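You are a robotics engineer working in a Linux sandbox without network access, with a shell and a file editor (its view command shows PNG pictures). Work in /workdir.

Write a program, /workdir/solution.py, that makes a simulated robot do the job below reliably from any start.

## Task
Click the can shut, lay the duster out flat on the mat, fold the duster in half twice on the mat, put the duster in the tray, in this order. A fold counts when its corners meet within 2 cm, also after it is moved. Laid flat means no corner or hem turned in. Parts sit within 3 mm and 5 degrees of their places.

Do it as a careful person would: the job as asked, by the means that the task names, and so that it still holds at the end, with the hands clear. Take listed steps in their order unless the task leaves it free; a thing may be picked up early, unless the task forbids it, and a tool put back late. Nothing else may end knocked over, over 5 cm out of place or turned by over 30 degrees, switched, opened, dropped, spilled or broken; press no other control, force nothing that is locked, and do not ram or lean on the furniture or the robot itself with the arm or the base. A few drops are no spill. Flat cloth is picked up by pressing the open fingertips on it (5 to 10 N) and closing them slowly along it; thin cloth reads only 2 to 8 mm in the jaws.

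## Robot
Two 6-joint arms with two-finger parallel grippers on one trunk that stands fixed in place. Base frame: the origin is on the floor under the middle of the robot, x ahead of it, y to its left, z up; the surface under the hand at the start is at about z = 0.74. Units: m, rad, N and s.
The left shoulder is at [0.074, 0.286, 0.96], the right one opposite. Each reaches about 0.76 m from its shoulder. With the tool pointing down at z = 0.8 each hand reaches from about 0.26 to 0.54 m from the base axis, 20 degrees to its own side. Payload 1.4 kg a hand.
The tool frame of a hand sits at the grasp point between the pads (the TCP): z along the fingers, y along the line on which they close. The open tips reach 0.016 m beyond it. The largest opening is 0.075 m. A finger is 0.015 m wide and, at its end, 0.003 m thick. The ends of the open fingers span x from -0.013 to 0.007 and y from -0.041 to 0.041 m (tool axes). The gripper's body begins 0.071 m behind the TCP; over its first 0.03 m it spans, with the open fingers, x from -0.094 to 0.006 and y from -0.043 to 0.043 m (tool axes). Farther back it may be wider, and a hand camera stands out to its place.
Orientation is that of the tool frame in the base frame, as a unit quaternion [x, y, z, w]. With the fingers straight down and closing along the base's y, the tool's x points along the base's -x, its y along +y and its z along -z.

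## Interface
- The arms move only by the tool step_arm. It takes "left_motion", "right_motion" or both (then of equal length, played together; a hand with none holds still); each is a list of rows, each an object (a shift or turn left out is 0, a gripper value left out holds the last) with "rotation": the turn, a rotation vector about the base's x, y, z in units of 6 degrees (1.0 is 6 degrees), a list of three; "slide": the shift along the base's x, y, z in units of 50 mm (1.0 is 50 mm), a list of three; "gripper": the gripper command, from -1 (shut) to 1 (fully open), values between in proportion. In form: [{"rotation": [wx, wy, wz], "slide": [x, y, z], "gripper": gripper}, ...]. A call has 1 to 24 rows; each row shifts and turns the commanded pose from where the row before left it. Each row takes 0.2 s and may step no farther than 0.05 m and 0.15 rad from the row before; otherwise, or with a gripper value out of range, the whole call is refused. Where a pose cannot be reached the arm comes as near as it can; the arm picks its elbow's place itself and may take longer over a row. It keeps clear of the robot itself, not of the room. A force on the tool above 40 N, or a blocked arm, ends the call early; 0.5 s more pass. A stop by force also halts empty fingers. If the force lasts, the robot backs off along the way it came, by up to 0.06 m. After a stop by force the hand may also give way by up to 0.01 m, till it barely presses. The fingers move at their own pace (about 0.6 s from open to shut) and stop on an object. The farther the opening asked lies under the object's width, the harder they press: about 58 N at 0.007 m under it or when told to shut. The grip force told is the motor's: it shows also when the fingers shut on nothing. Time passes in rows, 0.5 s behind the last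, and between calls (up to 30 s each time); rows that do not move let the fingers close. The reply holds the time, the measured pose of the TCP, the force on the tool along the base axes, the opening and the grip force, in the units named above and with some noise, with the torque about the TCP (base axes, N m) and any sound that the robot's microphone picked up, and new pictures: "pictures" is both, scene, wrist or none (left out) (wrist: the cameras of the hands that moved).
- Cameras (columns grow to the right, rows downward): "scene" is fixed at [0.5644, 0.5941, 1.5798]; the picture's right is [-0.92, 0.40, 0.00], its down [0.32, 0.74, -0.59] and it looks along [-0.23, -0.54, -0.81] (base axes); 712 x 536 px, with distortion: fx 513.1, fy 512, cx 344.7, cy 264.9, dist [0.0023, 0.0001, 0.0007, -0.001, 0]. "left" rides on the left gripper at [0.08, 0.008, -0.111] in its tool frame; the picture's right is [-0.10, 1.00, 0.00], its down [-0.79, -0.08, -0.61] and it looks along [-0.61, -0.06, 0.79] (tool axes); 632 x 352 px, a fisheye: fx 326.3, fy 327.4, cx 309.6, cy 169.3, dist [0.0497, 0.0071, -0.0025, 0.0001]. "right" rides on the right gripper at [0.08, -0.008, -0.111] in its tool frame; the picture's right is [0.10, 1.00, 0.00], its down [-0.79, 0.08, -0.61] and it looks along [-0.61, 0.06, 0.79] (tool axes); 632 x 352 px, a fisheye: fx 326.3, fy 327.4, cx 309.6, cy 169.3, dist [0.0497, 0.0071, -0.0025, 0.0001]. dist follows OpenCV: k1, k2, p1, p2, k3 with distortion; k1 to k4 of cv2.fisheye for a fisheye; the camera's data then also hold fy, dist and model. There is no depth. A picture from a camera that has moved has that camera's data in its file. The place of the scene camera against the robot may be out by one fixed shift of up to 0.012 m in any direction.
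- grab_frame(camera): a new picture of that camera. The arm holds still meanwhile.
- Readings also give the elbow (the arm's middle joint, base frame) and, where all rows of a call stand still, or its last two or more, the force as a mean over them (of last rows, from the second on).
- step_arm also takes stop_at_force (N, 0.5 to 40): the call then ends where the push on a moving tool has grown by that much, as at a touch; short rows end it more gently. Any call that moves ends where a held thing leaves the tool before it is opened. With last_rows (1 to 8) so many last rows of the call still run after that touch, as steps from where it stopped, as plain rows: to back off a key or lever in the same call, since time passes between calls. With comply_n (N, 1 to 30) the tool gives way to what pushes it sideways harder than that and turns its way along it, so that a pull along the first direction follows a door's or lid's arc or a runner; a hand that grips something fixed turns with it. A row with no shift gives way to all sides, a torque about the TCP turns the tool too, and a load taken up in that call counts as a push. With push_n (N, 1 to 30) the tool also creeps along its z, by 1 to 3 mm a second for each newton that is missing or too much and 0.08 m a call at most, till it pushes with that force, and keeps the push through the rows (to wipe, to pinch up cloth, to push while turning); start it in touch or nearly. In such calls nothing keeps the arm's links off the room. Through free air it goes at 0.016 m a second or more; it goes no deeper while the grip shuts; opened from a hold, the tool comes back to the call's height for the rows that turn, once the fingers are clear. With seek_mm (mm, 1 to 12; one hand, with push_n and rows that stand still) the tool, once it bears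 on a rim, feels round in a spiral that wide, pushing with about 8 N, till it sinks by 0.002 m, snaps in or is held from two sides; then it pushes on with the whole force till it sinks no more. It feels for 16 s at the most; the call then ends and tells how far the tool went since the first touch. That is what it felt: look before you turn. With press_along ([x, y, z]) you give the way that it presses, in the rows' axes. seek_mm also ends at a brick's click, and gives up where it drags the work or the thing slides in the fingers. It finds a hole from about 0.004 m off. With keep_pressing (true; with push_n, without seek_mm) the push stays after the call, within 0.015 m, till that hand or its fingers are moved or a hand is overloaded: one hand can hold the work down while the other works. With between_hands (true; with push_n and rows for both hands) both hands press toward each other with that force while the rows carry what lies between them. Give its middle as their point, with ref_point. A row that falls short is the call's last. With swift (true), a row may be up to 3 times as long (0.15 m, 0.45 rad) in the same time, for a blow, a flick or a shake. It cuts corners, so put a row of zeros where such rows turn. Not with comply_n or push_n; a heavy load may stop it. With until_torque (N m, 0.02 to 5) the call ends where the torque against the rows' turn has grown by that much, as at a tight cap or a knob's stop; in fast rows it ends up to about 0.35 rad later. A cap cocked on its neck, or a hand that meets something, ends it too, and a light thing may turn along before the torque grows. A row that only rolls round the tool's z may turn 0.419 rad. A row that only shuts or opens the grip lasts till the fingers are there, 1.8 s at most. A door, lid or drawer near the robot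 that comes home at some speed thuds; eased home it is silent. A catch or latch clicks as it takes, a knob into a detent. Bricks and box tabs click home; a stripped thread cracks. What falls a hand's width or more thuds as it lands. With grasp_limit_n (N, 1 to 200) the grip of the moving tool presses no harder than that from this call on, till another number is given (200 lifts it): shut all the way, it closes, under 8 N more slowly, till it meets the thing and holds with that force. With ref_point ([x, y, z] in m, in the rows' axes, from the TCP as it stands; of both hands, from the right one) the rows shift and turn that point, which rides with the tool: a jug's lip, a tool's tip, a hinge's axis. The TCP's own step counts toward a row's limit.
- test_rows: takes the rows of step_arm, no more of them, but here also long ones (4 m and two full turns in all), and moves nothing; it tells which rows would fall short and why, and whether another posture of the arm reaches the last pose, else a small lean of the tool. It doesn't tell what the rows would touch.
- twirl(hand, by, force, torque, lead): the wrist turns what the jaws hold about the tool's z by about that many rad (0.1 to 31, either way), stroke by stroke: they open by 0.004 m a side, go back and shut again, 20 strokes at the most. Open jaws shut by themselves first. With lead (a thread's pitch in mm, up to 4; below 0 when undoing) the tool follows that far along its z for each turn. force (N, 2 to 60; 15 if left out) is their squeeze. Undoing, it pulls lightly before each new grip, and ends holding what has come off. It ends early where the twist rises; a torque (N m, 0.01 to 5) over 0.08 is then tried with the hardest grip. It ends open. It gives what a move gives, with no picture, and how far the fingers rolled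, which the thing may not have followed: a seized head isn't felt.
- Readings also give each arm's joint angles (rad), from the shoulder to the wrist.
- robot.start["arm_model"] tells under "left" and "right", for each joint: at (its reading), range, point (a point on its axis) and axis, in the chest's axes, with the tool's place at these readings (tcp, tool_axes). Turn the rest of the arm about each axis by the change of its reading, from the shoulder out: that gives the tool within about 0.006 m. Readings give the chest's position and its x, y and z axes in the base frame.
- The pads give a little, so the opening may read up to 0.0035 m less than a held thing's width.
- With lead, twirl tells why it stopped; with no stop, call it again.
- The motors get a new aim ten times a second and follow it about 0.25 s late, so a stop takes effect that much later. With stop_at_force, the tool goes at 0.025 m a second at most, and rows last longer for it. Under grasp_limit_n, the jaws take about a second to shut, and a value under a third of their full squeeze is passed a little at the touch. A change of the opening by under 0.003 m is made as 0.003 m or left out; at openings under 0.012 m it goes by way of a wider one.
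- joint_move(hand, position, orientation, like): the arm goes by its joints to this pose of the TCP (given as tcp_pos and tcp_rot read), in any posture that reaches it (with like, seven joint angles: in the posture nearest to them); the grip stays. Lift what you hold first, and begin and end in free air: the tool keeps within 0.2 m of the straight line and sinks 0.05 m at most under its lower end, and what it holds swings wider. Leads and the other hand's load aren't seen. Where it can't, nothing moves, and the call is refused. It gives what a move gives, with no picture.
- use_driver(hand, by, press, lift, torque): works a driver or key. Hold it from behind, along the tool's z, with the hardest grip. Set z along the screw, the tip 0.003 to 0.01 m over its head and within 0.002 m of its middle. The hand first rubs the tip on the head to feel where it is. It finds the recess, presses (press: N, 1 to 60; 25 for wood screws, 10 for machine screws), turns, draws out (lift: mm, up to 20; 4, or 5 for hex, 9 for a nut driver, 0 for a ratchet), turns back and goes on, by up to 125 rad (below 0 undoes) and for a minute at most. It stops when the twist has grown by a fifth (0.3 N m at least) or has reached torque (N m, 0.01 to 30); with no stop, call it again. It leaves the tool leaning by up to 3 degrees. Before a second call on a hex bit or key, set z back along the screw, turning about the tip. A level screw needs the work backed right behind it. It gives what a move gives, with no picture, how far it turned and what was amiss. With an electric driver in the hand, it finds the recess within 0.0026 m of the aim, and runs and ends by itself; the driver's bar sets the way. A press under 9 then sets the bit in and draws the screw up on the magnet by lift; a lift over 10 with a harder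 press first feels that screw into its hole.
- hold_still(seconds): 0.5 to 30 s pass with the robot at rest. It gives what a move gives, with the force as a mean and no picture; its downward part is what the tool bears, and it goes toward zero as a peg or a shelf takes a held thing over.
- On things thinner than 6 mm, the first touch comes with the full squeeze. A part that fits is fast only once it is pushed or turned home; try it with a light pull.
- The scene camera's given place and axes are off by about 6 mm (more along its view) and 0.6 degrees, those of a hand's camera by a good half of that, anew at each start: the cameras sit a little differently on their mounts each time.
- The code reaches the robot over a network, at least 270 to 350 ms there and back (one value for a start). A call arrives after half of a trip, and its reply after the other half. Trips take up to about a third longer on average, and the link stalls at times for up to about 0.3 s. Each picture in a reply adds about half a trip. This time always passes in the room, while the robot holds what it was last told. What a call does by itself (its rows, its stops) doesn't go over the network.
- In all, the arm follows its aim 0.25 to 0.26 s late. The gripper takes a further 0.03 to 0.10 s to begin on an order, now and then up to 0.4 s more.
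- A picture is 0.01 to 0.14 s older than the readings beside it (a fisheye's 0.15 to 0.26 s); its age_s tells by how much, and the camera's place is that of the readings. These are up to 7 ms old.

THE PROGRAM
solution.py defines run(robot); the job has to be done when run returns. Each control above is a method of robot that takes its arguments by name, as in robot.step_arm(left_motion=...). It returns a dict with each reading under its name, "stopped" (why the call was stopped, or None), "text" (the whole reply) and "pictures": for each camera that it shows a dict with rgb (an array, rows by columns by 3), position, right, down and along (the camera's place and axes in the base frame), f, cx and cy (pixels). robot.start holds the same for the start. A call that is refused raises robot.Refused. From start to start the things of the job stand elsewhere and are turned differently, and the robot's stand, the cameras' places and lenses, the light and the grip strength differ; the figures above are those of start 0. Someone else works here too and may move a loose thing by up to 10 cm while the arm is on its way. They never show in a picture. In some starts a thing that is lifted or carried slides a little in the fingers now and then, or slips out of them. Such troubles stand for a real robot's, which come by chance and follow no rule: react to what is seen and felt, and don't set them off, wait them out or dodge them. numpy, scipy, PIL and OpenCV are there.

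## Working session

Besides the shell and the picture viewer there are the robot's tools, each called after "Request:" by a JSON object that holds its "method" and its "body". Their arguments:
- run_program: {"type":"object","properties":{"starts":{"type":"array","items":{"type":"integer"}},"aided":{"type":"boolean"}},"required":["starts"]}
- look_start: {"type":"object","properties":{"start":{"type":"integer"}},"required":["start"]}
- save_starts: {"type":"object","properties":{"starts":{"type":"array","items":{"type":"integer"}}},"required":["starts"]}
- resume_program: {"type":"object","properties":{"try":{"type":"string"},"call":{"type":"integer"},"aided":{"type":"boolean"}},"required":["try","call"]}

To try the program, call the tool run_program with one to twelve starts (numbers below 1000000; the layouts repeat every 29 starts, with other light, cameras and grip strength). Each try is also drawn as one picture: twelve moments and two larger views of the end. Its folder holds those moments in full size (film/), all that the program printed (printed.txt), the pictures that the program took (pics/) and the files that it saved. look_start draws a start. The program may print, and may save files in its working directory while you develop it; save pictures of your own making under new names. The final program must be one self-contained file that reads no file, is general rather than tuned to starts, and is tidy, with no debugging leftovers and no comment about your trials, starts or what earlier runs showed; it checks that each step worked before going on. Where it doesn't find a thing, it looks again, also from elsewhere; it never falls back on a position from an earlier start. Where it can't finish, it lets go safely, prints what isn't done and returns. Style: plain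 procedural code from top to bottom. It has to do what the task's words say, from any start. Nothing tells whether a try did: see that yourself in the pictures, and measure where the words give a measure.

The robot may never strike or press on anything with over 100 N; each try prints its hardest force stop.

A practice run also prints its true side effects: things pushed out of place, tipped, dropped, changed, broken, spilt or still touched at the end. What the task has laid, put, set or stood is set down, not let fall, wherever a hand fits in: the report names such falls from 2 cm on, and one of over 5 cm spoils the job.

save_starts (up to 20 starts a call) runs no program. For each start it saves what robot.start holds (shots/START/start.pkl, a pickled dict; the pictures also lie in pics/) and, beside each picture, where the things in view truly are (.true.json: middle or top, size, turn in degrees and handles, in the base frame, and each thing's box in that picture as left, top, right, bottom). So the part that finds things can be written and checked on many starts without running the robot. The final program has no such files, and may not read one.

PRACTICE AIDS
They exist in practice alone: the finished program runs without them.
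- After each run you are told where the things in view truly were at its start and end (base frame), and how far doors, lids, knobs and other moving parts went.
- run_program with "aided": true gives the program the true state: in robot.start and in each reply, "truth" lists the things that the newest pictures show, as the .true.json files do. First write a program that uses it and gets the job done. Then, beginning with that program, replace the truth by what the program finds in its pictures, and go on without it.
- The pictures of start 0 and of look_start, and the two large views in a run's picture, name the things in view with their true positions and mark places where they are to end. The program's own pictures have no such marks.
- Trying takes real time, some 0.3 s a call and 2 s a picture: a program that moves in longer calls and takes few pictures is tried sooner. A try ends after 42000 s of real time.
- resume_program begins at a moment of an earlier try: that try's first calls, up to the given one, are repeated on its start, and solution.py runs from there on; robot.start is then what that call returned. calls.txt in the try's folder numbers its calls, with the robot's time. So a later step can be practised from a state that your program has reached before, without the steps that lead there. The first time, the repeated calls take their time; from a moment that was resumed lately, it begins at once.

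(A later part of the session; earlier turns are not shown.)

```bash
cd /workdir/dev; cat core.py
```

```text
import cv2
import numpy as np
from scipy.optimize import least_squares
from scipy.spatial.transform import Rotation

HANDS = ("left", "right")
SIDE = {"left": 1.0, "right": -1.0}
OTHER = {"left": "right", "right": "left"}
UP = np.array([0.0, 0.0, 1.0])
TABLE = 0.74
OPEN = 0.075
DOWN_TOOL = np.diag([-1.0, 1.0, -1.0])
TIP = np.array([0.003, 0.0, 0.016])
ERROR_TERMS = 24

S = {}


# ---------------------------------------------------------------- geometry

def unit(v):
    v = np.asarray(v, float)
    return v / (np.linalg.norm(v) + 1e-12)


def length(v):
    return float(np.linalg.norm(v))


def rot(v):
    return cv2.Rodrigues(np.asarray(v, float))[0]


def rotvec(R):
    return Rotation.from_matrix(R).as_rotvec()


def heading(v):
    return float(np.degrees(np.arctan2(v[1], v[0])))


def direction(degrees):
    return np.array([np.cos(np.radians(degrees)), np.sin(np.radians(degrees))])


def wrap(degrees, period=360.0):
    return (degrees + period / 2) % period - period / 2


def above(xy, level):
    return np.array([xy[0], xy[1], TABLE + level])


# ---------------------------------------------------------------- arm model

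def tool(yaw, pitch=0.0):
    """Fingers down, turned by yaw and leaning forward by pitch (degrees)."""
    return rot([0, 0, np.radians(yaw)]) @ rot([0, -np.radians(pitch), 0]) @ DOWN_TOOL


def shoulder(hand):
    return np.array([0.06, 0.3 * SIDE[hand], 0.96])


def arm_chain(hand, p, R):
    """Joint points and axes for a TCP pose, and how far it is from the arm's limits."""
    upper, fore = 0.264, 0.2523
    wrist = p - 0.044 * R[:, 0] - 0.1663 * R[:, 2]
    w = wrist - shoulder(hand)
    Z = rot([0, 0, np.arctan2(w[1], w[0])])
    M = Z.T @ R @ DOWN_TOOL
    pitch, side, roll = np.arctan2(M[0, 2], M[2, 2]), -np.arcsin(np.clip(M[1, 2], -1, 1)), np.arctan2(M[1, 0], M[1, 1])
    x, z = np.hypot(w[0], w[1]) - 0.02 + 0.074 * np.sin(pitch), w[2] + 0.074 * np.cos(pitch)
    span = np.hypot(x, z)
    bend = np.arccos(np.clip((span ** 2 - upper ** 2 - fore ** 2) / (2 * upper * fore), -1, 1))
    lift = np.arctan2(x, z) - np.arctan2(fore * np.sin(bend), upper + fore * np.cos(bend))
    elbow = bend + 0.2402
    room = min((upper + fore - span) * 8, 3.054 - elbow, 1.536 - abs(pitch + np.pi - lift - elbow),
               1.536 - abs(side), 2.059 - abs(roll), lift + 1.2)
    P = Z @ rot([0, pitch, 0])
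    top = shoulder(hand) + 0.02 * Z[:, 0]
    points = [shoulder(hand), top, top + upper * Z @ [np.sin(lift), 0, np.cos(lift)], wrist + 0.074 * P[:, 2], wrist, wrist]
    return np.array(points), np.array([UP, Z[:, 1], Z[:, 1], Z[:, 1], P[:, 0], R[:, 2]]), room


def error_basis(hand, p, R):
    """Turn and shift of the tool for each kind of error: joint zeros, mounts, sag and link lengths."""
    points, axes, _ = arm_chain(hand, p, R)
    joint = np.c_[axes, np.cross(axes, p - points)]
    load = np.sum(axes * np.cross(p - 0.04 * R[:, 0] - 0.13 * R[:, 2] - points, -UP), axis=1)
    eye, none = np.eye(3), np.zeros((3, 3))
    links = np.diff(points[1:5], axis=0)
    return np.vstack([0.03 * joint,
                      0.012 * np.c_[eye, np.cross(eye, p - points[0])][:2], 0.007 * np.c_[none, eye],
                      0.008 * np.c_[R.T, none], 0.005 * np.c_[none, R.T],
                      0.1 * (joint * load[:, None])[1:5],
                      0.003 * np.c_[none, links / np.linalg.norm(links, axis=1, keepdims=True)]]).T


def read_pose(hand, reply=None):
    reply = reply or S["reply"]
    return np.array(reply[hand + "_tcp_pos"], float), Rotation.from_quat(reply[hand + "_tcp_rot"]).as_matrix()


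def to_true(hand, p, R):
    """Where the fingertips truly are when the arm reads this pose."""
    e = error_basis(hand, p, R) @ S["error"][hand]
    R = rot(e[:3]) @ R
    return p + e[3:] + R @ (TIP + S["tip"][hand]), R


def to_read(hand, tip, R):
    p, Q = tip - R @ TIP, R
    for _ in range(3):
        e = error_basis(hand, p, Q) @ S["error"][hand]
        p, Q = tip - e[3:] - R @ (TIP + S["tip"][hand]), rot(-e[:3]) @ R
    return p, Q


def pose(hand):
    return to_true(hand, *read_pose(hand))


def aim(hand):
    return to_true(hand, *S["aim"][hand])


def hand_points(tip, R, width):
    """Points on the fingers, the gripper's body and, last, the camera."""
    fingers = [(x, side * (width / 2 + 0.003 + 0.27 * s), -s) for s in (0, 0.015, 0.03, 0.05, 0.07) for side in (-1, 1)
               for x in (0.004, -0.006 - 0.45 * s, -0.016 - 0.9 * s)]
    body = [(x, y, -s) for x in (0.005, -0.045, -0.097) for y in (-0.05, 0, 0.05) for s in (0.087, 0.13, 0.18)]
    return tip + np.array(fingers + body + [(0.04, 0, -0.135), (0.08, 0, -0.121)]) @ R.T


def clearance(points, posts):
    """The least distance from points to upright posts given by their tops."""
    d = points[:, None] - posts[None]
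    d[..., 2] = np.maximum(d[..., 2], 0)
    return float(np.sqrt((d ** 2).sum(2).min())) if len(posts) else 1.0


def margin(hand, tip, R):
    """How easily a pose is reached: below 0 not at all, from 0.2 on freely. The robot's own beam and post count."""
    p, Q = to_read(hand, np.asarray(tip, float), R)
    points = hand_points(p + Q @ TIP, Q, OPEN)
    beam = np.maximum(points[:, 0] - 0.172, points[:, 2] - 0.86).min()
    post = length((points[-1] - shoulder(hand))[:2]) - 0.095
    return min(arm_chain(hand, p, Q)[2], 16 * beam, 16 * post)


def easiest(hand, tip, turns):
    """The first of these turns that the arm reaches with ease, or else the best."""
    tip, best = np.asarray(tip, float), None
    for R in turns:
        room = min(margin(hand, tip, R), 0.2)
        if best is None or room > best[0]:
            best = room, R
        if room >= 0.2:
            break
    return tip, best[1]


def posed(hand, tip, yaw, lean=0.0, most=35.0):
    """A pose at this point with both fingertips level, leaning as nearly as it can by lean."""
    return easiest(hand, tip, (tool(yaw, pitch) for pitch in sorted(np.arange(-20, most + 0.1, 2.5), key=lambda pitch: abs(pitch - lean))))


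def reaching(hand, tip, R):
    """A pose at this point, turned like R but leaning away from the shoulder as far as the arm needs."""
    outward = heading(tip - shoulder(hand))
    return easiest(hand, tip, (tool(outward, tilt) @ tool(outward).T @ R for tilt in np.arange(0, 70, 2.5)))


# ---------------------------------------------------------------- motion

def line(hand, start, goal, step=0.03, rows=None):
    """Poses along a straight way; the wrist rolls the way round that it can."""
    (p0, R0), (p1, R1) = start, goal
    y0, y1 = (heading(p - shoulder(hand)) + wrap(heading(R[:, 1]) - 90 - heading(p - shoulder(hand))) for p, R in (start, goal))
    L0, L1 = tool(y0).T @ R0, tool(y1).T @ R1
    lean = rotvec(L1 @ L0.T)
    rows = rows or max(1, int(np.ceil(max(length(p1 - p0) / step, np.hypot(length(lean), np.radians(y1 - y0)) / 0.13))))
    return [(p0 + (p1 - p0) * t, tool(y0 + (y1 - y0) * t) @ rot(lean * t) @ L0) for t in np.arange(1, rows + 1) / rows]


def next_row(hand, goal):
    """The row that leads to a pose (None: the last one). Friction holds each joint back, so each is sent a little farther."""
    (p0, R0), (sent, turned) = S["aim"][hand], S["sent"][hand]
    p, R = S["aim"][hand] = (p0, R0) if goal is None else to_read(hand, *goal)
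    points, axes, _ = arm_chain(hand, p, R)
    J = np.c_[axes, np.cross(axes, p - points)].T
    turning = np.linalg.lstsq(J, np.r_[rotvec(R @ R0.T), p - p0], rcond=1e-3)[0]
    slack = np.array([0.004, 0.047 * length((points[4] - points[0])[:2]), 0.012, 0.01, 0.01, 0.01])
    S["lead"][hand] = np.clip(S["lead"][hand] + 6 * (turning - np.clip(turning, -0.001, 0.001)), -slack, slack)
    lead = J @ S["lead"][hand]
    slide, turn = p + lead[3:] - sent, rotvec(rot(lead[:3]) @ R @ turned.T)
    share = 1 / max(1, length(slide) / 0.0495, length(turn) / 0.148)
    S["sent"][hand] = sent + share * slide, rot(share * turn) @ turned
    return {"slide": (share * slide / 0.05).tolist(), "rotation": (share * turn / np.radians(6)).tolist()}


def restart(hand):
    """Go on from the pose that the arm reads."""
    S["aim"][hand], S["sent"][hand], S["lead"][hand], S["pressed"][hand] = read_pose(hand), read_pose(hand), np.zeros(6), np.inf


def rebase(hand, change):
    """Take it that the arm's aim has moved unseen, as it does in pressing."""
    for key in ("aim", "sent"):
        S[key][hand] = S[key][hand][0] + change, S[key][hand][1]


def play(paths, widths=None, **options):
    """Send true fingertip poses, one a row (None holds still), with the openings wanted in each row."""
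    widths, count = widths or {}, max(len(path) for path in paths.values())
    for first in range(0, count, 24):
        motions, last = {}, min(count, first + 24)
        for hand, path in paths.items():
            rows = motions[hand + "_motion"] = [next_row(hand, path[k] if k < len(path) else None) for k in range(first, last)]
            for row, width in zip(rows, np.atleast_1d(widths.get(hand, []))[first:]):
                row["gripper"] = float(np.clip(2 * width / OPEN - 1, -1, 1))
        S["reply"] = S["robot"].step_arm(**motions, **{k: v for k, v in options.items() if k != "pictures" or last == count})
        S["heard"] += str(S["reply"].get("heard") or "")
        cut_short = S["reply"]["stopped"] or "hand out of reach" in S["reply"]["text"]
        for hand in paths:
            z, aimed = read_pose(hand)[0][2], S["aim"][hand][0][2]
            if cut_short:
                restart(hand)
            elif "push_n" in options:
                rebase(hand, (z - options["push_n"] / 500 - aimed) * UP)
                S["pressed"][hand] = z
            elif z > S["pressed"][hand] + 0.006:
                rebase(hand, (z - aimed) * UP)
                S["pressed"][hand] = np.inf
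        if cut_short:
            return False
    return True


def move(goals, step=0.04, widths=None, rest=0, **options):
    """Straight lines to the goals, all hands arriving together."""
    starts = {hand: aim(hand) for hand in goals}
    rows = max(len(line(hand, starts[hand], goals[hand], step)) for hand in goals)
    return play({hand: line(hand, starts[hand], goals[hand], rows=rows) + [None] * rest for hand in goals}, widths, **options)


def shift(hands, offset, step=0.03, **options):
    return move({hand: (aim(hand)[0] + offset, aim(hand)[1]) for hand in hands}, step, **options)


def grip(hands, widths, **options):
    return play({hand: [None] * len(widths) for hand in hands}, {hand: widths for hand in hands}, **options)


def press(hands, width, rows, **options):
    """Press the fingertips down. The first row takes up the joints' slack, or the tips would slide outward."""
    return play({hand: [(aim(hand)[0] - 0.005 * UP, aim(hand)[1])] + [None] * rows for hand in hands}, {hand: width for hand in hands}, **options)


def opening(hand):
    return S["reply"][hand + "_opening"]


def height(hand):
    return pose(hand)[0][2] - TABLE


def blocked(hand):
    """Whether something holds the hand up."""
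    return aim(hand)[0][2] - pose(hand)[0][2] < -0.022 or S["reply"][hand + "_wrist_force"][2] > 16


def settle(goals, tolerance=0.002, tries=3, loose=0.008):
    """Correct the hands till they read at these poses."""
    def worst():
        return max(length(p - pose(hand)[0]) + 0.06 * length(rotvec(R @ pose(hand)[1].T)) for hand, (p, R) in goals.items())

    for _ in range(tries):
        if not tolerance < worst() < 0.045 or any(map(blocked, goals)):
            break
        if not move({hand: (aim(hand)[0] + p - pose(hand)[0], R @ pose(hand)[1].T @ aim(hand)[1]) for hand, (p, R) in goals.items()}, 0.012, rest=1):
            return False
    with open("settle.txt", "a") as out: out.write("%s %d %.1f %.1f\n" % (sys._getframe(1).f_code.co_name, _, worst() * 1000, tolerance * 1000)) #dbg
    return worst() < loose


def lower(hand, p, R, **options):
    """Come down the last few centimetres onto a point, straight from above."""
    return (margin(hand, p, R) > 0.05 and move({hand: (p + 0.02 * UP, R)}, 0.015, rest=1, **options)
            and settle({hand: (p + 0.018 * UP, R)}, 0.006, 2, loose=0.015) and not blocked(hand)
            and shift([hand], p + 0.002 * UP - pose(hand)[0], 0.006, rest=1) and settle({hand: (p, R)}))


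def travel(goals, level=0.12, widths=None, **options):
    """Go to the goals over the top of everything on the table."""
    paths = {}
    for hand, (p, R) in goals.items():
        here = aim(hand)
        rise, over = (reaching(hand, above(q, level), Q) if q[2] < TABLE + level - 0.01 else (q, Q) for q, Q in (here, (p, R)))
        paths[hand] = line(hand, here, rise, 0.035) + line(hand, rise, over, 0.045) + line(hand, over, (p, R), 0.025) + [None] * 2
    arrived = play(paths, widths, **options)
    for hand in goals:
        off = read_pose(hand)[0] - S["aim"][hand][0]
        if length(off) > 0.012:
            rebase(hand, off)
    return arrived


def shut(hands, rows=3, **options):
    """Close the fingers; true if each hand then holds something."""
    grip(hands, list(np.linspace(max(map(opening, hands)), 0, rows + 1)[1:]), **options)
    for _ in range(3):
        if S["reply"]["stopped"]:
            grip(hands, [0], **options)
    return holding(hands)


def holding(hands):
    return all(0.0003 < opening(hand) < 0.018 for hand in hands)


# ---------------------------------------------------------------- cameras

def lens(cam):
    return np.array([cam["f"], cam.get("fy", cam["f"])]), np.array([cam["cx"], cam["cy"]]), np.array(cam.get("dist", [0.0] * 5), float)


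def rays(cam, pixels):
    """Unit rays through pixels, in the camera's own axes."""
    f, centre, dist = lens(cam)
    m = (np.asarray(pixels, float).reshape(-1, 2) - centre) / f
    if cam.get("model") == "fisheye":
        bent = angle = np.linalg.norm(m, axis=1) + 1e-9
        for _ in range(6):
            angle = bent / np.polyval(np.r_[dist[3::-1], 1], angle ** 2)
        return np.c_[m * (np.sin(angle) / bent)[:, None], np.cos(angle)]
    d = np.c_[cv2.undistortPoints(m[:, None], np.eye(3), dist)[:, 0], np.ones(len(m))] if len(m) else np.zeros((0, 3))
    return d / np.linalg.norm(d, axis=1, keepdims=True)


def pixels_of(cam, d):
    """Pixels of directions given in the camera's own axes."""
    f, centre, dist = lens(cam)
    if cam.get("model") == "fisheye":
        r = np.hypot(d[:, 0], d[:, 1]) + 1e-12
        angle = np.minimum(np.arctan2(r, d[:, 2]), 1.6)
        return d[:, :2] * (angle * np.polyval(np.r_[dist[3::-1], 1], angle ** 2) / r)[:, None] * f + centre
    x, y = np.clip(d[:, :2] / np.maximum(d[:, 2:], 1e-3), -2, 2).T
    r2 = x * x + y * y
    k = 1 + dist[0] * r2 + dist[1] * r2 ** 2 + dist[4] * r2 ** 3
    return np.c_[x * k + 2 * dist[2] * x * y + dist[3] * (r2 + 2 * x * x),
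                 y * k + 2 * dist[3] * x * y + dist[2] * (r2 + 2 * y * y)] * f + centre


def camera_pose(view, e=None):
    """The camera's true place and axes."""
    if e is None:
        e = view["basis"] @ S["error"][view["name"]]
    E = rot(e[:3])
    return view["pivot"] + e[3:] + E @ (view["position"] - view["pivot"]), E @ view["axes"]


def project(view, points):
    place, axes = camera_pose(view)
    return pixels_of(view, (np.asarray(points, float).reshape(-1, 3) - place) @ axes)


def on_plane(view, pixels, level=0.0):
    """Where pixels lie on a level plane at this height over the table."""
    place, axes = camera_pose(view)
    d = rays(view, pixels) @ axes.T
    return place[:2] + d[:, :2] * ((TABLE + level - place[2]) / np.minimum(d[:, 2], -0.02))[:, None]


def sample(image, pixels):
    q = np.asarray(pixels, np.float32)
    flat = q.reshape(len(q), -1, 2)
    return cv2.remap(image, flat, None, cv2.INTER_LINEAR, borderMode=cv2.BORDER_REPLICATE).reshape(q.shape[:-1] + image.shape[2:])


def make_view(name, reply, picture):
    """A picture with what is needed to place it, in white-balanced log colours."""
    view = dict(picture, name=name, position=np.array(picture["position"], float))
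    u, _, vt = np.linalg.svd(np.array([picture["right"], picture["down"], picture["along"]], float).T)
    view["axes"] = u @ vt
    if name == "scene":
        view["pivot"], view["basis"] = view["position"], np.diag([0.01] * 3 + [0.01] * 3)
    else:
        view["pivot"], view["tool"] = read_pose(name, reply)
        view["basis"], view["opening"] = error_basis(name, view["pivot"], view["tool"]), reply[name + "_opening"]
    x = cv2.GaussianBlur(picture["rgb"].astype(np.float32), (0, 0), 0.8) + 4
    top = x.max(2)
    pale = (x.min(2) > 0.75 * top) & (top > np.percentile(top, 60)) & (top < 250)
    if name not in S["white"] and pale.sum() > 2000:
        S["white"][name] = np.median(x[pale], axis=0)
    white = S["white"].get(name, np.ones(3, np.float32))
    view["log"] = np.log(x * (white.mean() / white)).astype(np.float32)
    return view


def colour(log, name):
    r, g, b = log.transpose(2, 0, 1)
    if name == "green":
        return (g - r > 0.3) & (g - b > 0.08)
    if name == "greenish":
        return (g - r > 0.08) & (g - b > 0.06)
    if name == "wax":
        return (r - b > 0.2) & (r - g > -0.05) & (r - g < 0.6) & (g - b > 0.12)
    if name == "blue":
        return (b - r > 0.55) & (b - g > 0.35)
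    return (r - b > 0.33) & ((r - g > 0.03) | (r > 5.45)) & (r - g < 0.6) & (g - b > 0.17)


def overhead(view, centre, half, level, cell):
    """The picture spread on a level plane: the places of the cells, their colours and which of them it covers."""
    steps = np.arange(-half, half, cell)
    grid = np.stack(np.meshgrid(steps, steps, indexing="ij"), -1) + centre[:2]
    pixels = project(view, np.c_[grid.reshape(-1, 2), np.full(len(steps) ** 2, TABLE + level)]).reshape(grid.shape)
    return grid, sample(view["log"], pixels), np.all((pixels > 1) & (pixels < np.array(view["log"].shape[1::-1]) - 2), axis=-1)


def blobs(mask, smallest):
    """The connected parts of a mask, largest first."""
    count, labels, stats, _ = cv2.connectedComponentsWithStats(mask.astype(np.uint8))
    return [labels == i for i in np.argsort(-stats[1:, 4]) + 1 if stats[i, 4] >= smallest]


def tidy(mask, size=3):
    return cv2.morphologyEx(mask.astype(np.uint8), cv2.MORPH_OPEN, np.ones((size, size), np.uint8)) > 0


def outline(mask):
    """Border pixels of a mask, and the outward direction at each."""
    contours, _ = cv2.findContours(mask.astype(np.uint8), cv2.RETR_LIST, cv2.CHAIN_APPROX_NONE)
    if not contours:
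        return np.zeros((0, 2)), np.zeros((0, 2))
    p = np.vstack(contours)[:, 0]
    soft = cv2.GaussianBlur(mask.astype(np.float32), (0, 0), 2.5)
    n = -np.c_[cv2.Sobel(soft, -1, 1, 0)[p[:, 1], p[:, 0]], cv2.Sobel(soft, -1, 0, 1)[p[:, 1], p[:, 0]]]
    inside = (p.min(1) > 5) & (p[:, 0] < mask.shape[1] - 6) & (p[:, 1] < mask.shape[0] - 6)
    return p[inside].astype(float), (n / (np.linalg.norm(n, axis=1, keepdims=True) + 1e-9))[inside]


def table_border(view, mask):
    """Exact pixels of a dark mask's border where the pale table lies behind it."""
    p, n = outline(mask)
    if not len(p):
        return p
    t = np.arange(-3, 5.1, 0.5)
    r, g, b = sample(view["log"], p[:, None] + n[:, None] * t[:, None]).transpose(2, 0, 1)
    good = (np.abs(r - g)[:, -1] < 0.1) & (np.abs(b - g)[:, -1] < 0.12) & (r[:, -1] - r[:, 0] > 0.7)
    v = np.exp(r)
    share = np.clip((v[:, -1:] - v) / (v[:, -1:] - v[:, :1] + 1e-6), 0, 1)
    return (p + n * (t[0] - 0.25 + 0.5 * share.sum(1))[:, None])[good]


# ---------------------------------------------------------------- calibration on the mat's edges

def mat_corners(mat=None):
    x, y, turn, a, b = S["mat"] if mat is None else mat
    return np.array([[a, b], [-a, b], [-a, -b], [a, -b]]) @ rot([0, 0, turn])[:2, :2].T + [x, y]


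def mat_pixels(view):
    parts = blobs(tidy(colour(view["log"], "green"), 5), 600)
    if not parts:
        return np.zeros((0, 2))
    return table_border(view, np.any([m for m in parts if m.sum() > 0.2 * parts[0].sum()], axis=0))


def edge_misfit(view, x, sides=None):
    """Pixel distances from the seen mat edge to the model; x is the camera's error, then the mat."""
    place, axes = camera_pose(view, x[:6])
    d = view["edge"] @ axes.T
    a = np.c_[mat_corners(x[6:]), np.full(4, TABLE)] - place
    b = np.roll(a, -1, axis=0)
    n = np.cross(a, b)
    n /= np.linalg.norm(n, axis=1, keepdims=True)
    off = d @ n.T
    if sides is None:
        a, b = (v / np.linalg.norm(v, axis=1, keepdims=True) for v in (a, b))
        beyond = np.maximum(0, np.maximum(-d @ np.cross(n, a).T, -d @ np.cross(b, n).T))
        sides = np.argmin(np.hypot(off, beyond), axis=1)
    return off[np.arange(len(d)), sides] * view["f"], sides


def calibrate(scales=(3.0, 1.5)):
    """Fit the mat, the scene camera and both arms' errors to all mat edges seen so far."""
    spans = {"scene": slice(5, 11), "left": slice(11, 11 + ERROR_TERMS), "right": slice(11 + ERROR_TERMS, None)}
    for scale in scales:
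        x = np.r_[S["mat"], S["error"]["scene"], S["error"]["left"], S["error"]["right"]]
        prior = np.r_[np.full(5, 1 / 0.03 ** 2), np.ones(len(x) - 5)]
        H, g = np.diag(prior), prior * (x - np.r_[S["mat_seen"], np.zeros(len(x) - 5)])
        for view in S["edges"]:
            local = np.r_[view["basis"] @ S["error"][view["name"]], S["mat"]]
            r, sides = edge_misfit(view, local)
            J = np.array([edge_misfit(view, local + 1e-5 * e, sides)[0] - r for e in np.eye(11)]).T / 1e-5
            A = np.zeros((len(r), len(x)))
            A[:, :5], A[:, spans[view["name"]]] = J[:, 6:], J[:, :6] @ view["basis"]
            w = (2.0 if view["name"] == "scene" else 0.25) / (1 + (r / scale) ** 2)
            H, g = H + A.T @ (A * w[:, None]), g + A.T @ (w * r)
        x -= np.linalg.solve(H, g)
        S["mat"] = x[:5]
        S["error"] = {name: x[span] for name, span in spans.items()}


def remember_edges(view):
    edge = mat_pixels(view)
    if len(edge) >= 40:
        edge = edge[np.linspace(0, len(edge) - 1, 200 if view["name"] == "scene" else 48).astype(int)]
        S["edges"].append(dict({k: view[k] for k in ("name", "position", "axes", "pivot", "basis", "f")}, edge=rays(view, edge)))


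def views(learn=True):
    """The pictures of the last reply; the mat's edges in them refine the calibration."""
    found = {name: make_view(name, S["reply"], picture) for name, picture in S["reply"].get("pictures", {}).items()}
    if learn:
        for name in HANDS:
            if name in found:
                remember_edges(found[name])
        calibrate()
    return found


def look(name="scene"):
    return make_view(name, S["reply"], S["robot"].grab_frame(camera=name)["pictures"][name])


def find_fingertips(hand, shots):
    """How far the fingertips lie from where the hand's camera expects them."""
    view = shots[0]
    bright = np.max([2.5 * np.exp(v["log"].max(2)) - 1.5 * np.exp(v["log"].min(2)) for v in shots], axis=0)

    def expected(offset):
        tips = view["pivot"] + (offset + [[0.0065, -0.0388, 0.0135], [0.0065, 0.0388, 0.0135]]) @ view["tool"].T
        return pixels_of(view, (tips - view["position"]) @ view["axes"])

    seen = []
    for u, v in np.round(expected(np.zeros(3))).astype(int):
        patch = cv2.resize(bright[v - 30:v + 45, u - 30:u + 30], None, fx=4, fy=4, interpolation=cv2.INTER_LINEAR)
        dark = blobs(patch < 0.6 * np.percentile(patch, 5) + 0.4 * np.percentile(patch, 50), 1000)
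        if not dark or dark[0][0].any():
            return np.zeros(3)
        rows, columns = np.nonzero(dark[0])
        seen.append([u - 30.4 + columns[rows < rows.min() + 8].mean() / 4, v - 30.4 + rows.min() / 4])
    fit = least_squares(lambda d: np.r_[(expected(d) - seen).ravel(), d / 0.008], np.zeros(3))
    return fit.x if length(fit.x) < 0.015 else np.zeros(3)


def begin(robot):
    S.clear()
    S.update(robot=robot, done=0, reply=robot.start, edges=[], white={}, heard="", bite={}, aim={}, sent={}, lead={}, pressed={},
             tip={hand: np.zeros(3) for hand in HANDS},
             error={"scene": np.zeros(6), "left": np.zeros(ERROR_TERMS), "right": np.zeros(ERROR_TERMS)})
    for hand in HANDS:
        restart(hand)


def find_mat(view):
    if len(mat_pixels(view)) < 200:
        return False
    points = on_plane(view, outline(blobs(tidy(colour(view["log"], "green"), 7), 1)[0])[0])
    centre, size, turn = cv2.minAreaRect(points.astype(np.float32))
    if abs(wrap(turn, 180)) > 45:
        size = size[::-1]
    S["mat"] = S["mat_seen"] = np.r_[centre, np.radians(wrap(turn, 90)), np.array(size) / 2]
    remember_edges(view)
    calibrate((30, 10, 3))
    return True


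def parked(hand):
    return np.array([0.22, 0.41 * SIDE[hand], 0.97]), tool(20 * SIDE[hand])


def park(hands=HANDS):
    """Bring the open hands out of the scene camera's way; an arm that is stuck draws back a little first."""
    for _ in range(3):
        if travel({hand: parked(hand) for hand in hands}, widths={hand: OPEN for hand in hands}):
            break
        for hand in hands:
            p, R = pose(hand)
            move({hand: reaching(hand, p + 0.04 * unit(above(shoulder(hand) + [0.25, 0, 0], 0.25) - p), R)})


def survey():
    """Find the mat, then view it with both hands to learn where the arms truly are."""
    park()
    if not find_mat(look()):
        return False
    x, y = S["mat"][:2]
    shots = {hand: [] for hand in HANDS}
    plan = [((-0.20, 0.20, 0.22), 35, 0), ((-0.02, 0.20, 0.13), 75, 10), ((-0.17, 0.13, 0.11), 5, 15), ((-0.10, 0.17, 0.20), 45, 25)]
    for (dx, dy, level), yaw, pitch in plan:
        move({hand: posed(hand, above((max(x + dx, 0.23), y + dy * SIDE[hand]), level), -yaw * SIDE[hand], pitch) for hand in HANDS},
             0.048, rest=2, pictures="wrist")
        for hand, view in views(False).items():
            shots[hand].append(view)
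            remember_edges(view)
    calibrate((40, 20, 10, 5, 3, 1.5, 1.5))
    for hand in HANDS:
        S["tip"][hand] = find_fingertips(hand, shots[hand])
    return True
```

```bash
cd /workdir/dev; cat things.py can.py tray.py
```

```text
# ---------------------------------------------------------------- finding things

CAN = {"colour": "wax", "radius": 0.0255, "height": 0.038}
LID = {"colour": "greenish", "radius": 0.0285, "height": 0.012}
TRAY_SIDE, TRAY_HEIGHT = 0.225, 0.03


def ring_mean(image, inner, outer):
    steps = np.arange(-int(outer), int(outer) + 1)
    far = np.hypot(*np.meshgrid(steps, steps))
    kernel = ((far >= inner) & (far <= outer)).astype(np.float32)
    return cv2.filter2D(image.astype(np.float32), -1, kernel / kernel.sum())


def find_disc(view, disc, centre, reach, level=None):
    """The middle of a round top within reach of a point, and how much of its rim shows (0 to 1)."""
    cell = 0.002 if reach > 0.2 else 0.001 if reach > 0.03 else 0.0005
    level, place = level or disc["height"], camera_pose(view)[0]
    grid, log, seen = overhead(view, centre, reach + disc["radius"] + 0.02, level, cell)
    log = cv2.GaussianBlur(log, (0, 0), 0.8)
    toward, drop = (place[:2] - centre[:2]) / cell, disc["height"] / (place[2] - TABLE - level + disc["height"])
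    gx, gy = (cv2.Sobel(log, -1, *order) / (8000 * cell) for order in ((0, 1), (1, 0)))
    radius, score = disc["radius"] / cell, np.zeros(seen.shape, np.float32)
    for angle in range(0, 180, 6):
        c, s = direction(angle)
        edge = np.linalg.norm(c * gx + s * gy, axis=2) - np.linalg.norm(c * gy - s * gx, axis=2)
        edge = (np.clip(edge, 0, None) / (np.abs(edge) + 0.04) * seen).astype(np.float32)
        for spoke in (radius * direction(angle), -radius * direction(angle)):
            foot = reach < 0.03 and (toward - spoke) @ spoke > 0
            rims = [(spoke, 0.4), (spoke + drop * (toward - spoke), 0.6)] if foot else [(spoke, 1.0)]
            for (x, y), weight in rims:
                score += weight / 60 * cv2.warpAffine(edge, np.float32([[1, 0, -y], [0, 1, -x]]), edge.shape)
    paint = colour(log, disc["colour"]) & seen
    score *= (ring_mean(paint, 0, 0.85 * radius) > 0.45) & (np.linalg.norm(grid - centre[:2], axis=2) < reach)
    if disc is CAN:
        score *= 1 - ring_mean(paint, 1.15 * radius, 1.35 * radius)
    best = np.unravel_index(score.argmax(), score.shape)
    near = np.clip(score - 0.85 * score[best], 0, None) * (np.linalg.norm(grid - grid[best], axis=2) < 0.005) + 1e-12
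    return np.tensordot(near, grid, 2) / near.sum(), float(score[best])


def find_tray(view):
    """The tray's middle and turn, or None if the view does not show all of it."""
    cell, centre = 0.002, S["mat"][:2] + [0, 0.25]
    grid, foot, _ = overhead(view, centre, 0.36, 0.002, cell)
    _, rim, seen = overhead(view, centre, 0.36, TRAY_HEIGHT, cell)
    for part in blobs(tidy(colour(foot, "blue") & colour(rim, "blue") & seen), 0.01 / cell ** 2):
        middle, size, turn = cv2.minAreaRect(grid[part].astype(np.float32))
        if np.abs(np.array(size) - TRAY_SIDE).max() < 0.022:
            return np.array(middle), wrap(turn, 90)
    return None


def ring(centre, radius, top):
    return np.array([above(centre + radius * direction(a), top) for a in range(0, 360, 15)])


def clutter(view, centre, reach):
    """Posts on the coloured things that lie round a point."""
    grid, log, seen = overhead(view, centre, reach, 0.005, 0.003)
    mask = tidy((np.ptp(log, axis=2) > 0.45) & (log.max(2) > 4) & ~colour(log, "green") & seen, 2)
    return np.c_[grid[mask], np.where(colour(log, "yellow")[mask], TABLE + 0.06, TABLE + 0.03)][::2]


def hand_view(hand):
    return views()[hand] if hand in S["reply"].get("pictures", {}) else look(hand)


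def viewpoint(xy, R, distance):
    return above(xy, 0.0) - distance * R[:, 2] + 0.5 * max(0, distance - 0.06) * R[:, 0]


def hover(hand, xy, R, distance, width=OPEN):
    """Look at a point from this far back along the fingers."""
    travel({hand: reaching(hand, viewpoint(xy, R, distance), R)}, 0.1, {hand: width}, pictures="wrist")
    return hand_view(hand)


def overlook(hand, xy, distance=0.26):
    """Look down on a point from high up, leaning no more than the arm needs."""
    turns = [tool(heading(xy - shoulder(hand)[:2]) + off, pitch) for pitch in range(0, 45, 5) for off in (0, -45, 45, -90, 90)]
    return hover(hand, xy, max(turns, key=lambda R: min(0.2, margin(hand, viewpoint(xy, R, distance), R))), distance)


def search(disc, hand):
    """Find a disc in the scene picture, or else by sweeping the hand's camera over the table."""
    centre = S["mat"][:2] + [0, -0.2]
    xy, score = find_disc(look(), disc, centre, 0.4)
    for spot in centre + [(-0.08, -0.05), (0.06, -0.05), (-0.08, -0.25), (0.0, 0.12)]:
        if score > 0.35:
            break
        xy, score = find_disc(overlook(hand, spot, 0.2), disc, spot, 0.22)
    return xy if score > 0.35 else None


def search_tray():
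    """Find the tray in the scene picture, or else from high above with the left hand's camera."""
    tray = find_tray(look())
    for dx, dy in ((0.0, 0.3), (-0.06, 0.25), (0.06, 0.35)):
        if tray is None:
            tray = find_tray(overlook("left", S["mat"][:2] + [dx, dy]))
    return tray


def tray_posts(middle, turn):
    along = np.linspace(-1, 1, 21)[:, None]
    return np.array([above(xy, TRAY_HEIGHT) for a in turn + np.arange(0, 360, 90)
                     for xy in middle + TRAY_SIDE / 2 * (direction(a) + along * direction(a + 90))])


# ---------------------------------------------------------------- the can

def stance(hand, places, width, posts, leans=(0, -5, 5, -10, 10, -15, 15, 20)):
    """The turn at each of these places, and one lean for all, that is easy to reach and clear of the posts."""
    def best_turn(p, lean):
        outward = heading(p - shoulder(hand))
        return min((abs(off) / 90 + 30 * max(0, 0.2 - margin(hand, p, tool(outward + off, lean)))
                    + 150 * max(0, 0.025 - clearance(hand_points(p, tool(outward + off, lean), width), posts)), outward + off)
                   for off in range(-90, 91, 15))

    options = {lean: [best_turn(p, lean) for p in places] for lean in leans}
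    lean = min(leans, key=lambda lean: abs(lean) / 20 + sum(cost for cost, _ in options[lean]))
    return [tool(yaw, lean) for _, yaw in options[lean]], lean


def take_lid(hand, lid, level, can):
    """Grip the lid, which lies at this height; gives the hand's lean, or None."""
    places, posts = [above(lid, level + 0.002), above(can, 0.032)], np.zeros((0, 3))
    for distance, reach in ((0.12, 0.13), (0.04, 0.025)):
        (R, _), lean = stance(hand, places, OPEN, posts)
        travel({hand: (places[0] - distance * R[:, 2], R)}, 0.1, {hand: OPEN}, pictures="wrist")
        view = hand_view(hand)
        lid, score = find_disc(view, LID, lid, reach, level + LID["height"])
        if score < 0.35:
            return None
        places[0] = above(lid, level + 0.002)
        if level == 0:
            posts = clutter(view, lid, 0.12)
    spot = places[0] + 0.004 * R[:, 0] * [1, 1, 0]
    if lower(hand, spot, R):
        S["lid_level"] = height(hand) - level
        grip([hand], [0], grasp_limit_n=24)
    return lean if 0.05 < opening(hand) < 0.064 else None


def seat_lid(hand, can, lean):
    """Carry the lid to the can and feel it down over the rim; gives the can's place, or None."""
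    aside, level, width = 0.075, 0.085, 6
    for _ in range(6):
        (R,), _ = stance(hand, [above(can, 0.032)], 0.06, np.zeros((0, 3)), [lean])
        side = R[:, 1] * np.sign(R[:, 1] @ (S["lid_from"][0] - above(can, 0.04)))
        travel({hand: (above(can, 0.04) + aside * side - (level - 0.04) * R[:, 2] - 0.015 * R[:, 0], R)}, 0.085, pictures="wrist")
        view, tip = hand_view(hand), pose(hand)[0][:2]
        lid, rim = find_disc(view, LID, tip, 0.02, height(hand) + LID["height"] - S["lid_level"])
        if rim < 0.3 or opening(hand) < 0.05:
            return None
        seen, rim = find_disc(view, CAN, can, 0.13)
        print("can", seen, rim, lid - tip) #dbg
        ready = rim > 0.35 and length(seen - can) < 0.025 and aside > 0
        can, aside, level = (seen, 0.075, 0.085) if rim > 0.35 else (can, 0.075 - aside, 0.18)
        if ready:
            spot = tip + find_disc(view, CAN, can, 0.01)[0] - lid
            travel({hand: (above(spot, 0.056), R)}, 0.085)
            settle({hand: (above(spot, 0.047), R)}, 0.0015, 4)
            grip([hand], [0] * 8, push_n=8, seek_mm=width, press_along=[0, 0, -1])
            show("seek", [hand]) #dbg
            if length(pose(hand)[0][:2] - spot) > 0.012:
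                return None
            if height(hand) - S["lid_level"] < 0.035 or width > 8:
                return can
            width += 2
    return None


def put_lid_down(hand):
    """Set a lid that is still in the hand back on the table, and open the hand."""
    if 0.045 < opening(hand) < 0.07:
        travel({hand: (S["lid_from"][0] + 0.02 * UP, S["lid_from"][1])}, 0.085)
        shift([hand], -0.025 * UP, 0.005, stop_at_force=5)
    grip([hand], [OPEN] * 2, grasp_limit_n=200)


def clicked():
    return "snap" in S["heard"] or "click" in S["heard"]


def press_lid(hand, can):
    """Press on the lid with the fingertips, unless wax shows beside it; gives where it lies, or None."""
    R = aim(hand)[1]
    move({hand: (above(can, 0.04) - 0.045 * R[:, 2], R)}, 0.02, rest=2, pictures="wrist")
    view, S["lid_top"] = hand_view(hand), 0.048
    lid, score = find_disc(view, LID, can, 0.025, 0.045)
    if score < 0.35:
        return None
    askew = colour(overhead(view, can, 0.019, CAN["height"], 0.001)[1], "wax").mean() > 0.08
    print("askew %.2f" % colour(overhead(view, can, 0.019, CAN["height"], 0.001)[1], "wax").mean(), lid - can) #dbg
    for off in (0.004, -0.006):
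        if clicked() or askew:
            break
        spot = lid + off * R[:2, 0]
        move({hand: (above(spot, 0.065), R)}, 0.02, {hand: 0.02}, rest=2)
        settle({hand: (above(spot, 0.056), R)})
        press([hand], 0.02, 7, push_n=12, press_along=[0, 0, -1])
        for force in (21, 30):
            if not (clicked() or S["reply"]["stopped"]):
                grip([hand], [0.02] * 8, push_n=force, press_along=[0, 0, -1])
        S["lid_top"] = height(hand)
        show("press", [hand]) #dbg
        move({hand: (above(aim(hand)[0], 0.09), R)}, 0.012, rest=1)
        travel({hand: aim(hand)}, 0.05)
    return lid


def close_can():
    hand, lid, level = "right", None, 0.0
    for _ in range(9):
        if level == 0:
            park()
            can, lid = search(CAN, hand), search(LID, hand)
            if can is None or lid is None:
                continue
        lean = take_lid(hand, lid, level, can)
        S["lid_from"], S["heard"], level = pose(hand), "", 0.0
        can = None if lean is None else seat_lid(hand, can, lean)
        if can is None:
            put_lid_down(hand)
            continue
        grip([hand], [OPEN] * 2, grasp_limit_n=200)
        lid = press_lid(hand, can)
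        if clicked():
            S["can"] = can
            return True
        if lid is not None:
            level = S["lid_top"] - LID["height"]
    return False


def slide_can():
    """Slide the shut can a little to the right if it stands too close to the mat for the duster."""
    hand = "right"
    for _ in range(3):
        goal = np.array([S["can"][0], S["mat"][1] - S["mat"][4] - 0.048])
        if S["can"][1] < goal[1] + 0.01:
            break
        if take_lid(hand, S["can"], 0.031, goal) is not None:
            place = above(goal, height(hand)), pose(hand)[1]
            shift([hand], place[0] - pose(hand)[0], 0.008)
            settle({hand: place}, 0.004, 1)
            S["can"] = pose(hand)[0][:2]
        grip([hand], [OPEN] * 2, grasp_limit_n=200)
        shift([hand], 0.05 * UP, 0.02)


# ---------------------------------------------------------------- the tray

def wall_grip(tray, wall, along, flip, lean):
    """The hand's pose on one of the tray's walls."""
    middle, turn = tray
    xy = middle + (TRAY_SIDE / 2 - 0.003) * direction(turn + wall) + along * direction(turn + wall + 90)
    return above(xy, 0.013), tool(turn + wall + flip, lean)


def slide_tray(tray, goal, posts):
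    """Slide the tray by one wall; gives the hand's poses at the start and the end, or None."""
    hand = "left"
    goal = goal[0], tray[1] + wrap(goal[1] - tray[1], 90)

    def cost(choice):
        poses = [wall_grip(place, *choice) for place in (tray, goal)]
        return (abs(choice[1]) * 10 + abs(choice[3]) / 20 + 30 * max(0, 0.3 - min(margin(hand, *p) for p in poses))
                + sum(abs(wrap(heading(-R[:, 0]) - heading(p - shoulder(hand)))) / 180 for p, R in poses)
                + 150 * max(0, 0.03 - min(clearance(hand_points(*p, 0.045), posts) for p in poses)))

    choice = min(((wall, along, flip, lean) for wall in (0, 90, 180, 270) for along in (-0.06, 0, 0.06)
                  for flip in (-90, 90) for lean in (0, 10, 20)), key=cost)
    p, R = wall_grip(tray, *choice)
    travel({hand: (p + 0.035 * UP, R)}, widths={hand: 0.045})
    settle({hand: (p + 0.03 * UP, R)}, 0.004)
    if not (shift([hand], -0.028 * UP, 0.005, stop_at_force=8) and settle({hand: (p, R)}, 0.003)):
        return None
    grip([hand], [0], grasp_limit_n=25)
    if not 0.0015 < opening(hand) < 0.012:
        return None
    before, off = pose(hand), aim(hand)[0] - pose(hand)[0]
    rows = int(max(length(goal[0] - tray[0]) / 0.015, abs(goal[1] - tray[1]) / 4)) + 1
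    path = [wall_grip((tray[0] + t * (goal[0] - tray[0]), tray[1] + t * (goal[1] - tray[1])), *choice) for t in np.arange(1, rows + 1) / rows]
    play({hand: [(q + off * UP, Q) for q, Q in path] + [None] * 2})
    settle({hand: path[-1]}, 0.004, 1)
    return before, pose(hand)


def move_tray(goal, posts, tolerance):
    """Bring the tray to a place, looking after each slide. The place that it came from is kept."""
    slid = None
    for attempt in range(5):
        tray = search_tray()
        if tray is None:
            park()
            continue
        if slid and "tray_home" not in S:
            (p0, R0), (p1, R1) = slid
            back = R0 @ R1.T
            S["tray_home"] = p0[:2] + back[:2, :2] @ (tray[0] - p1[:2]), tray[1] + heading(back[:, 0])
        S["tray"], place = tray, goal(tray)
        if length(place[0] - tray[0]) < tolerance and abs(wrap(place[1] - tray[1], 90)) < 6:
            return True
        if attempt < 4:
            slid = slide_tray(tray, place, posts)
            grip(["left"], [0.045] * 2, grasp_limit_n=200)
            shift(["left"], 0.06 * UP, 0.02)
            park()
    return False


def clear_mat():
    """Slide the tray off the mat, to its left."""
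    x, y, turn, _, half = S["mat"]
    return move_tray(lambda tray: (np.array([np.clip(tray[0][0], x - 0.05, 0.5), y + half + 0.145]), np.degrees(turn)), np.zeros((0, 3)), 0.015)
```

```bash
cd /workdir/dev; cat ed4.py | head -70; cat rel.py; cat fl.py
```

```text
import sys
exec(open('pk.py').read().split("if __name__")[0]); DBG=[]
src=open('see.py').read(); src=src[src.index('def layer_gap'):]
F=[f for run in '083,091,100,101'.split(',')+sys.argv[1:] for f in files(run,'once|tray' if run=='091' else 'once' if run=='083' else 'once|twice|tray',[])]
variants={'base':src}
for k in (0.3,0.45): variants['dir%.2f'%k]=src.replace("np.linalg.norm(slope, axis=2) > 2.7","(np.linalg.norm(slope, axis=2) > 2.7) & (np.abs(slope @ direction(inward)) > %f*np.linalg.norm(slope, axis=2))"%k)
variants['low']=variants['dir0.30'].replace('> 2.7','> 2.4')
R={k:[] for k in variants}; T=[]
for f in F:
    v,c,tip,inward=load(f); lev=0.012 if 'tray' in f else 0.007 if 'twice' in f else 0.003
    near=c[np.linalg.norm(c[:,:2]-tip,axis=1)<0.12]; T.append(np.linalg.norm(near[:,None,:2]-near[None,:,:2],axis=2).max()*1000)
    for k,s in variants.items(): exec(s); R[k].append(layer_gap(v,tip,inward,lev)[1]*1000)
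T=np.array(T); print(len(T))
for k,r in R.items():
    r=np.array(r); print(k,'rms %.1f'%np.sqrt(np.mean((r-T)[T<30]**2)),'false rej',['%d:%d'%e for e in zip(T,r) if e[0]<19 and e[1]>18.5],'false acc',['%d:%d'%e for e in zip(T,r) if e[0]>20 and e[1]<18.5])
import sys,glob,re,numpy as np
# rel.py RUN [starts]: corner offsets per stage, compact; order LR UR UL LL
for r in ['/workdir/runs/%s_start%s'%(sys.argv[1],s) for s in sys.argv[2:]] or sorted(glob.glob('/workdir/runs/%s_*'%sys.argv[1]),key=lambda r:int(r.split('start')[1])):
    out=[]
    for l in open(r+'/notes.txt'):
        m=re.match(r'#(\d+) (\w+) ([\d.]+) (\[\[.*\]\])',l); l=l.rstrip()
        if m and m.group(2) not in ('truly','lifted','coming','released'):
            c=np.array(eval(m.group(4))); f=lambda v:'%d,%d,%d'%tuple(v); t=m.group(2)
            if t=='oncer': out.append('R '+f(c[1]-c[0]))
            elif t=='oncel': out.append('L '+f(c[2]-c[3]))
            else:
                d=c[:,None]-c[None]; out.append('%s %d/%d'%(t[:5],np.linalg.norm(d[...,:2],axis=2).max(),np.linalg.norm(d,axis=2).max())+(' ('+' '.join(f(v) for v in c[1:]-c[0])+')' if t not in ('scooped','raised','rim','down','home') else ''))
        elif l.startswith(' gap'): out[-1]+=re.sub(r' \(.*\)| e0$','',l).replace('gap ','g')
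        elif l.startswith(' scoop'): out.append('o'+l.split()[-1])
        elif l.startswith(' half'): out.append('h%s/%s'%(l.split()[4],l.split()[-1]))
        elif l.startswith(' behind') and float(l.split()[1])>0.3: out.append('BEHIND')
        elif l.startswith('== flat'): out.append('\n  '+l[3:].replace('True ',''))
        elif re.match('strip|square',l): out.append(l[:2]+str([round(float(x)*1000) for x in re.search(r'\[(.*?)\]',l).group(1).split()]).replace(' ',''))
        elif re.match(r'Not|The |{',l): out.append(l[:90] if l[0]=='{' else l[:15])
    print('---',r.split('start')[1],'|'.join(out))
import sys,glob,re
# fl.py RUN [starts]: course of laying flat
for r in ['/workdir/runs/%s_start%s'%(sys.argv[1],s) for s in sys.argv[2:]] or sorted(glob.glob('/workdir/runs/%s_*'%sys.argv[1]),key=lambda r:int(r.split('start')[1])):
    out=[]
    for l in open(r+'/notes.txt'):
        m=re.match(r'#(\d+) truly t=(\d+) ([\d.]+)',l)
        if m: out.append('#%s@%s %s%s'%(m.group(1),m.group(2),m.group(3)[1:],'/'+seen[1:4] if float(m.group(3))>0.8 else ''))
        elif l.startswith('flat?'): seen=l.split()[1]
        elif l.startswith(' side'): out.append(l.split()[1])
        elif ' hang ' in l: out.append('h%d'%min(map(int,re.findall(r'\d+',l.split(' z ')[1]))))
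        elif l.startswith(' regrip'): out.append('rg')
        elif l.startswith(' crept'): out.append('c')
        elif ' wedge ' in l: out.append('w')
        elif l.startswith(' pinch') and l.split()[-1] in ('0.0','0.1'): out.append('x')
        elif l.startswith('== flat'): out.append('FLAT' if 'True' in l else 'NO')
        elif l.startswith('== can'): out.append('can'+l.split('t=')[1].strip())
    print('---',r.split('start')[1],' '.join(out))
```

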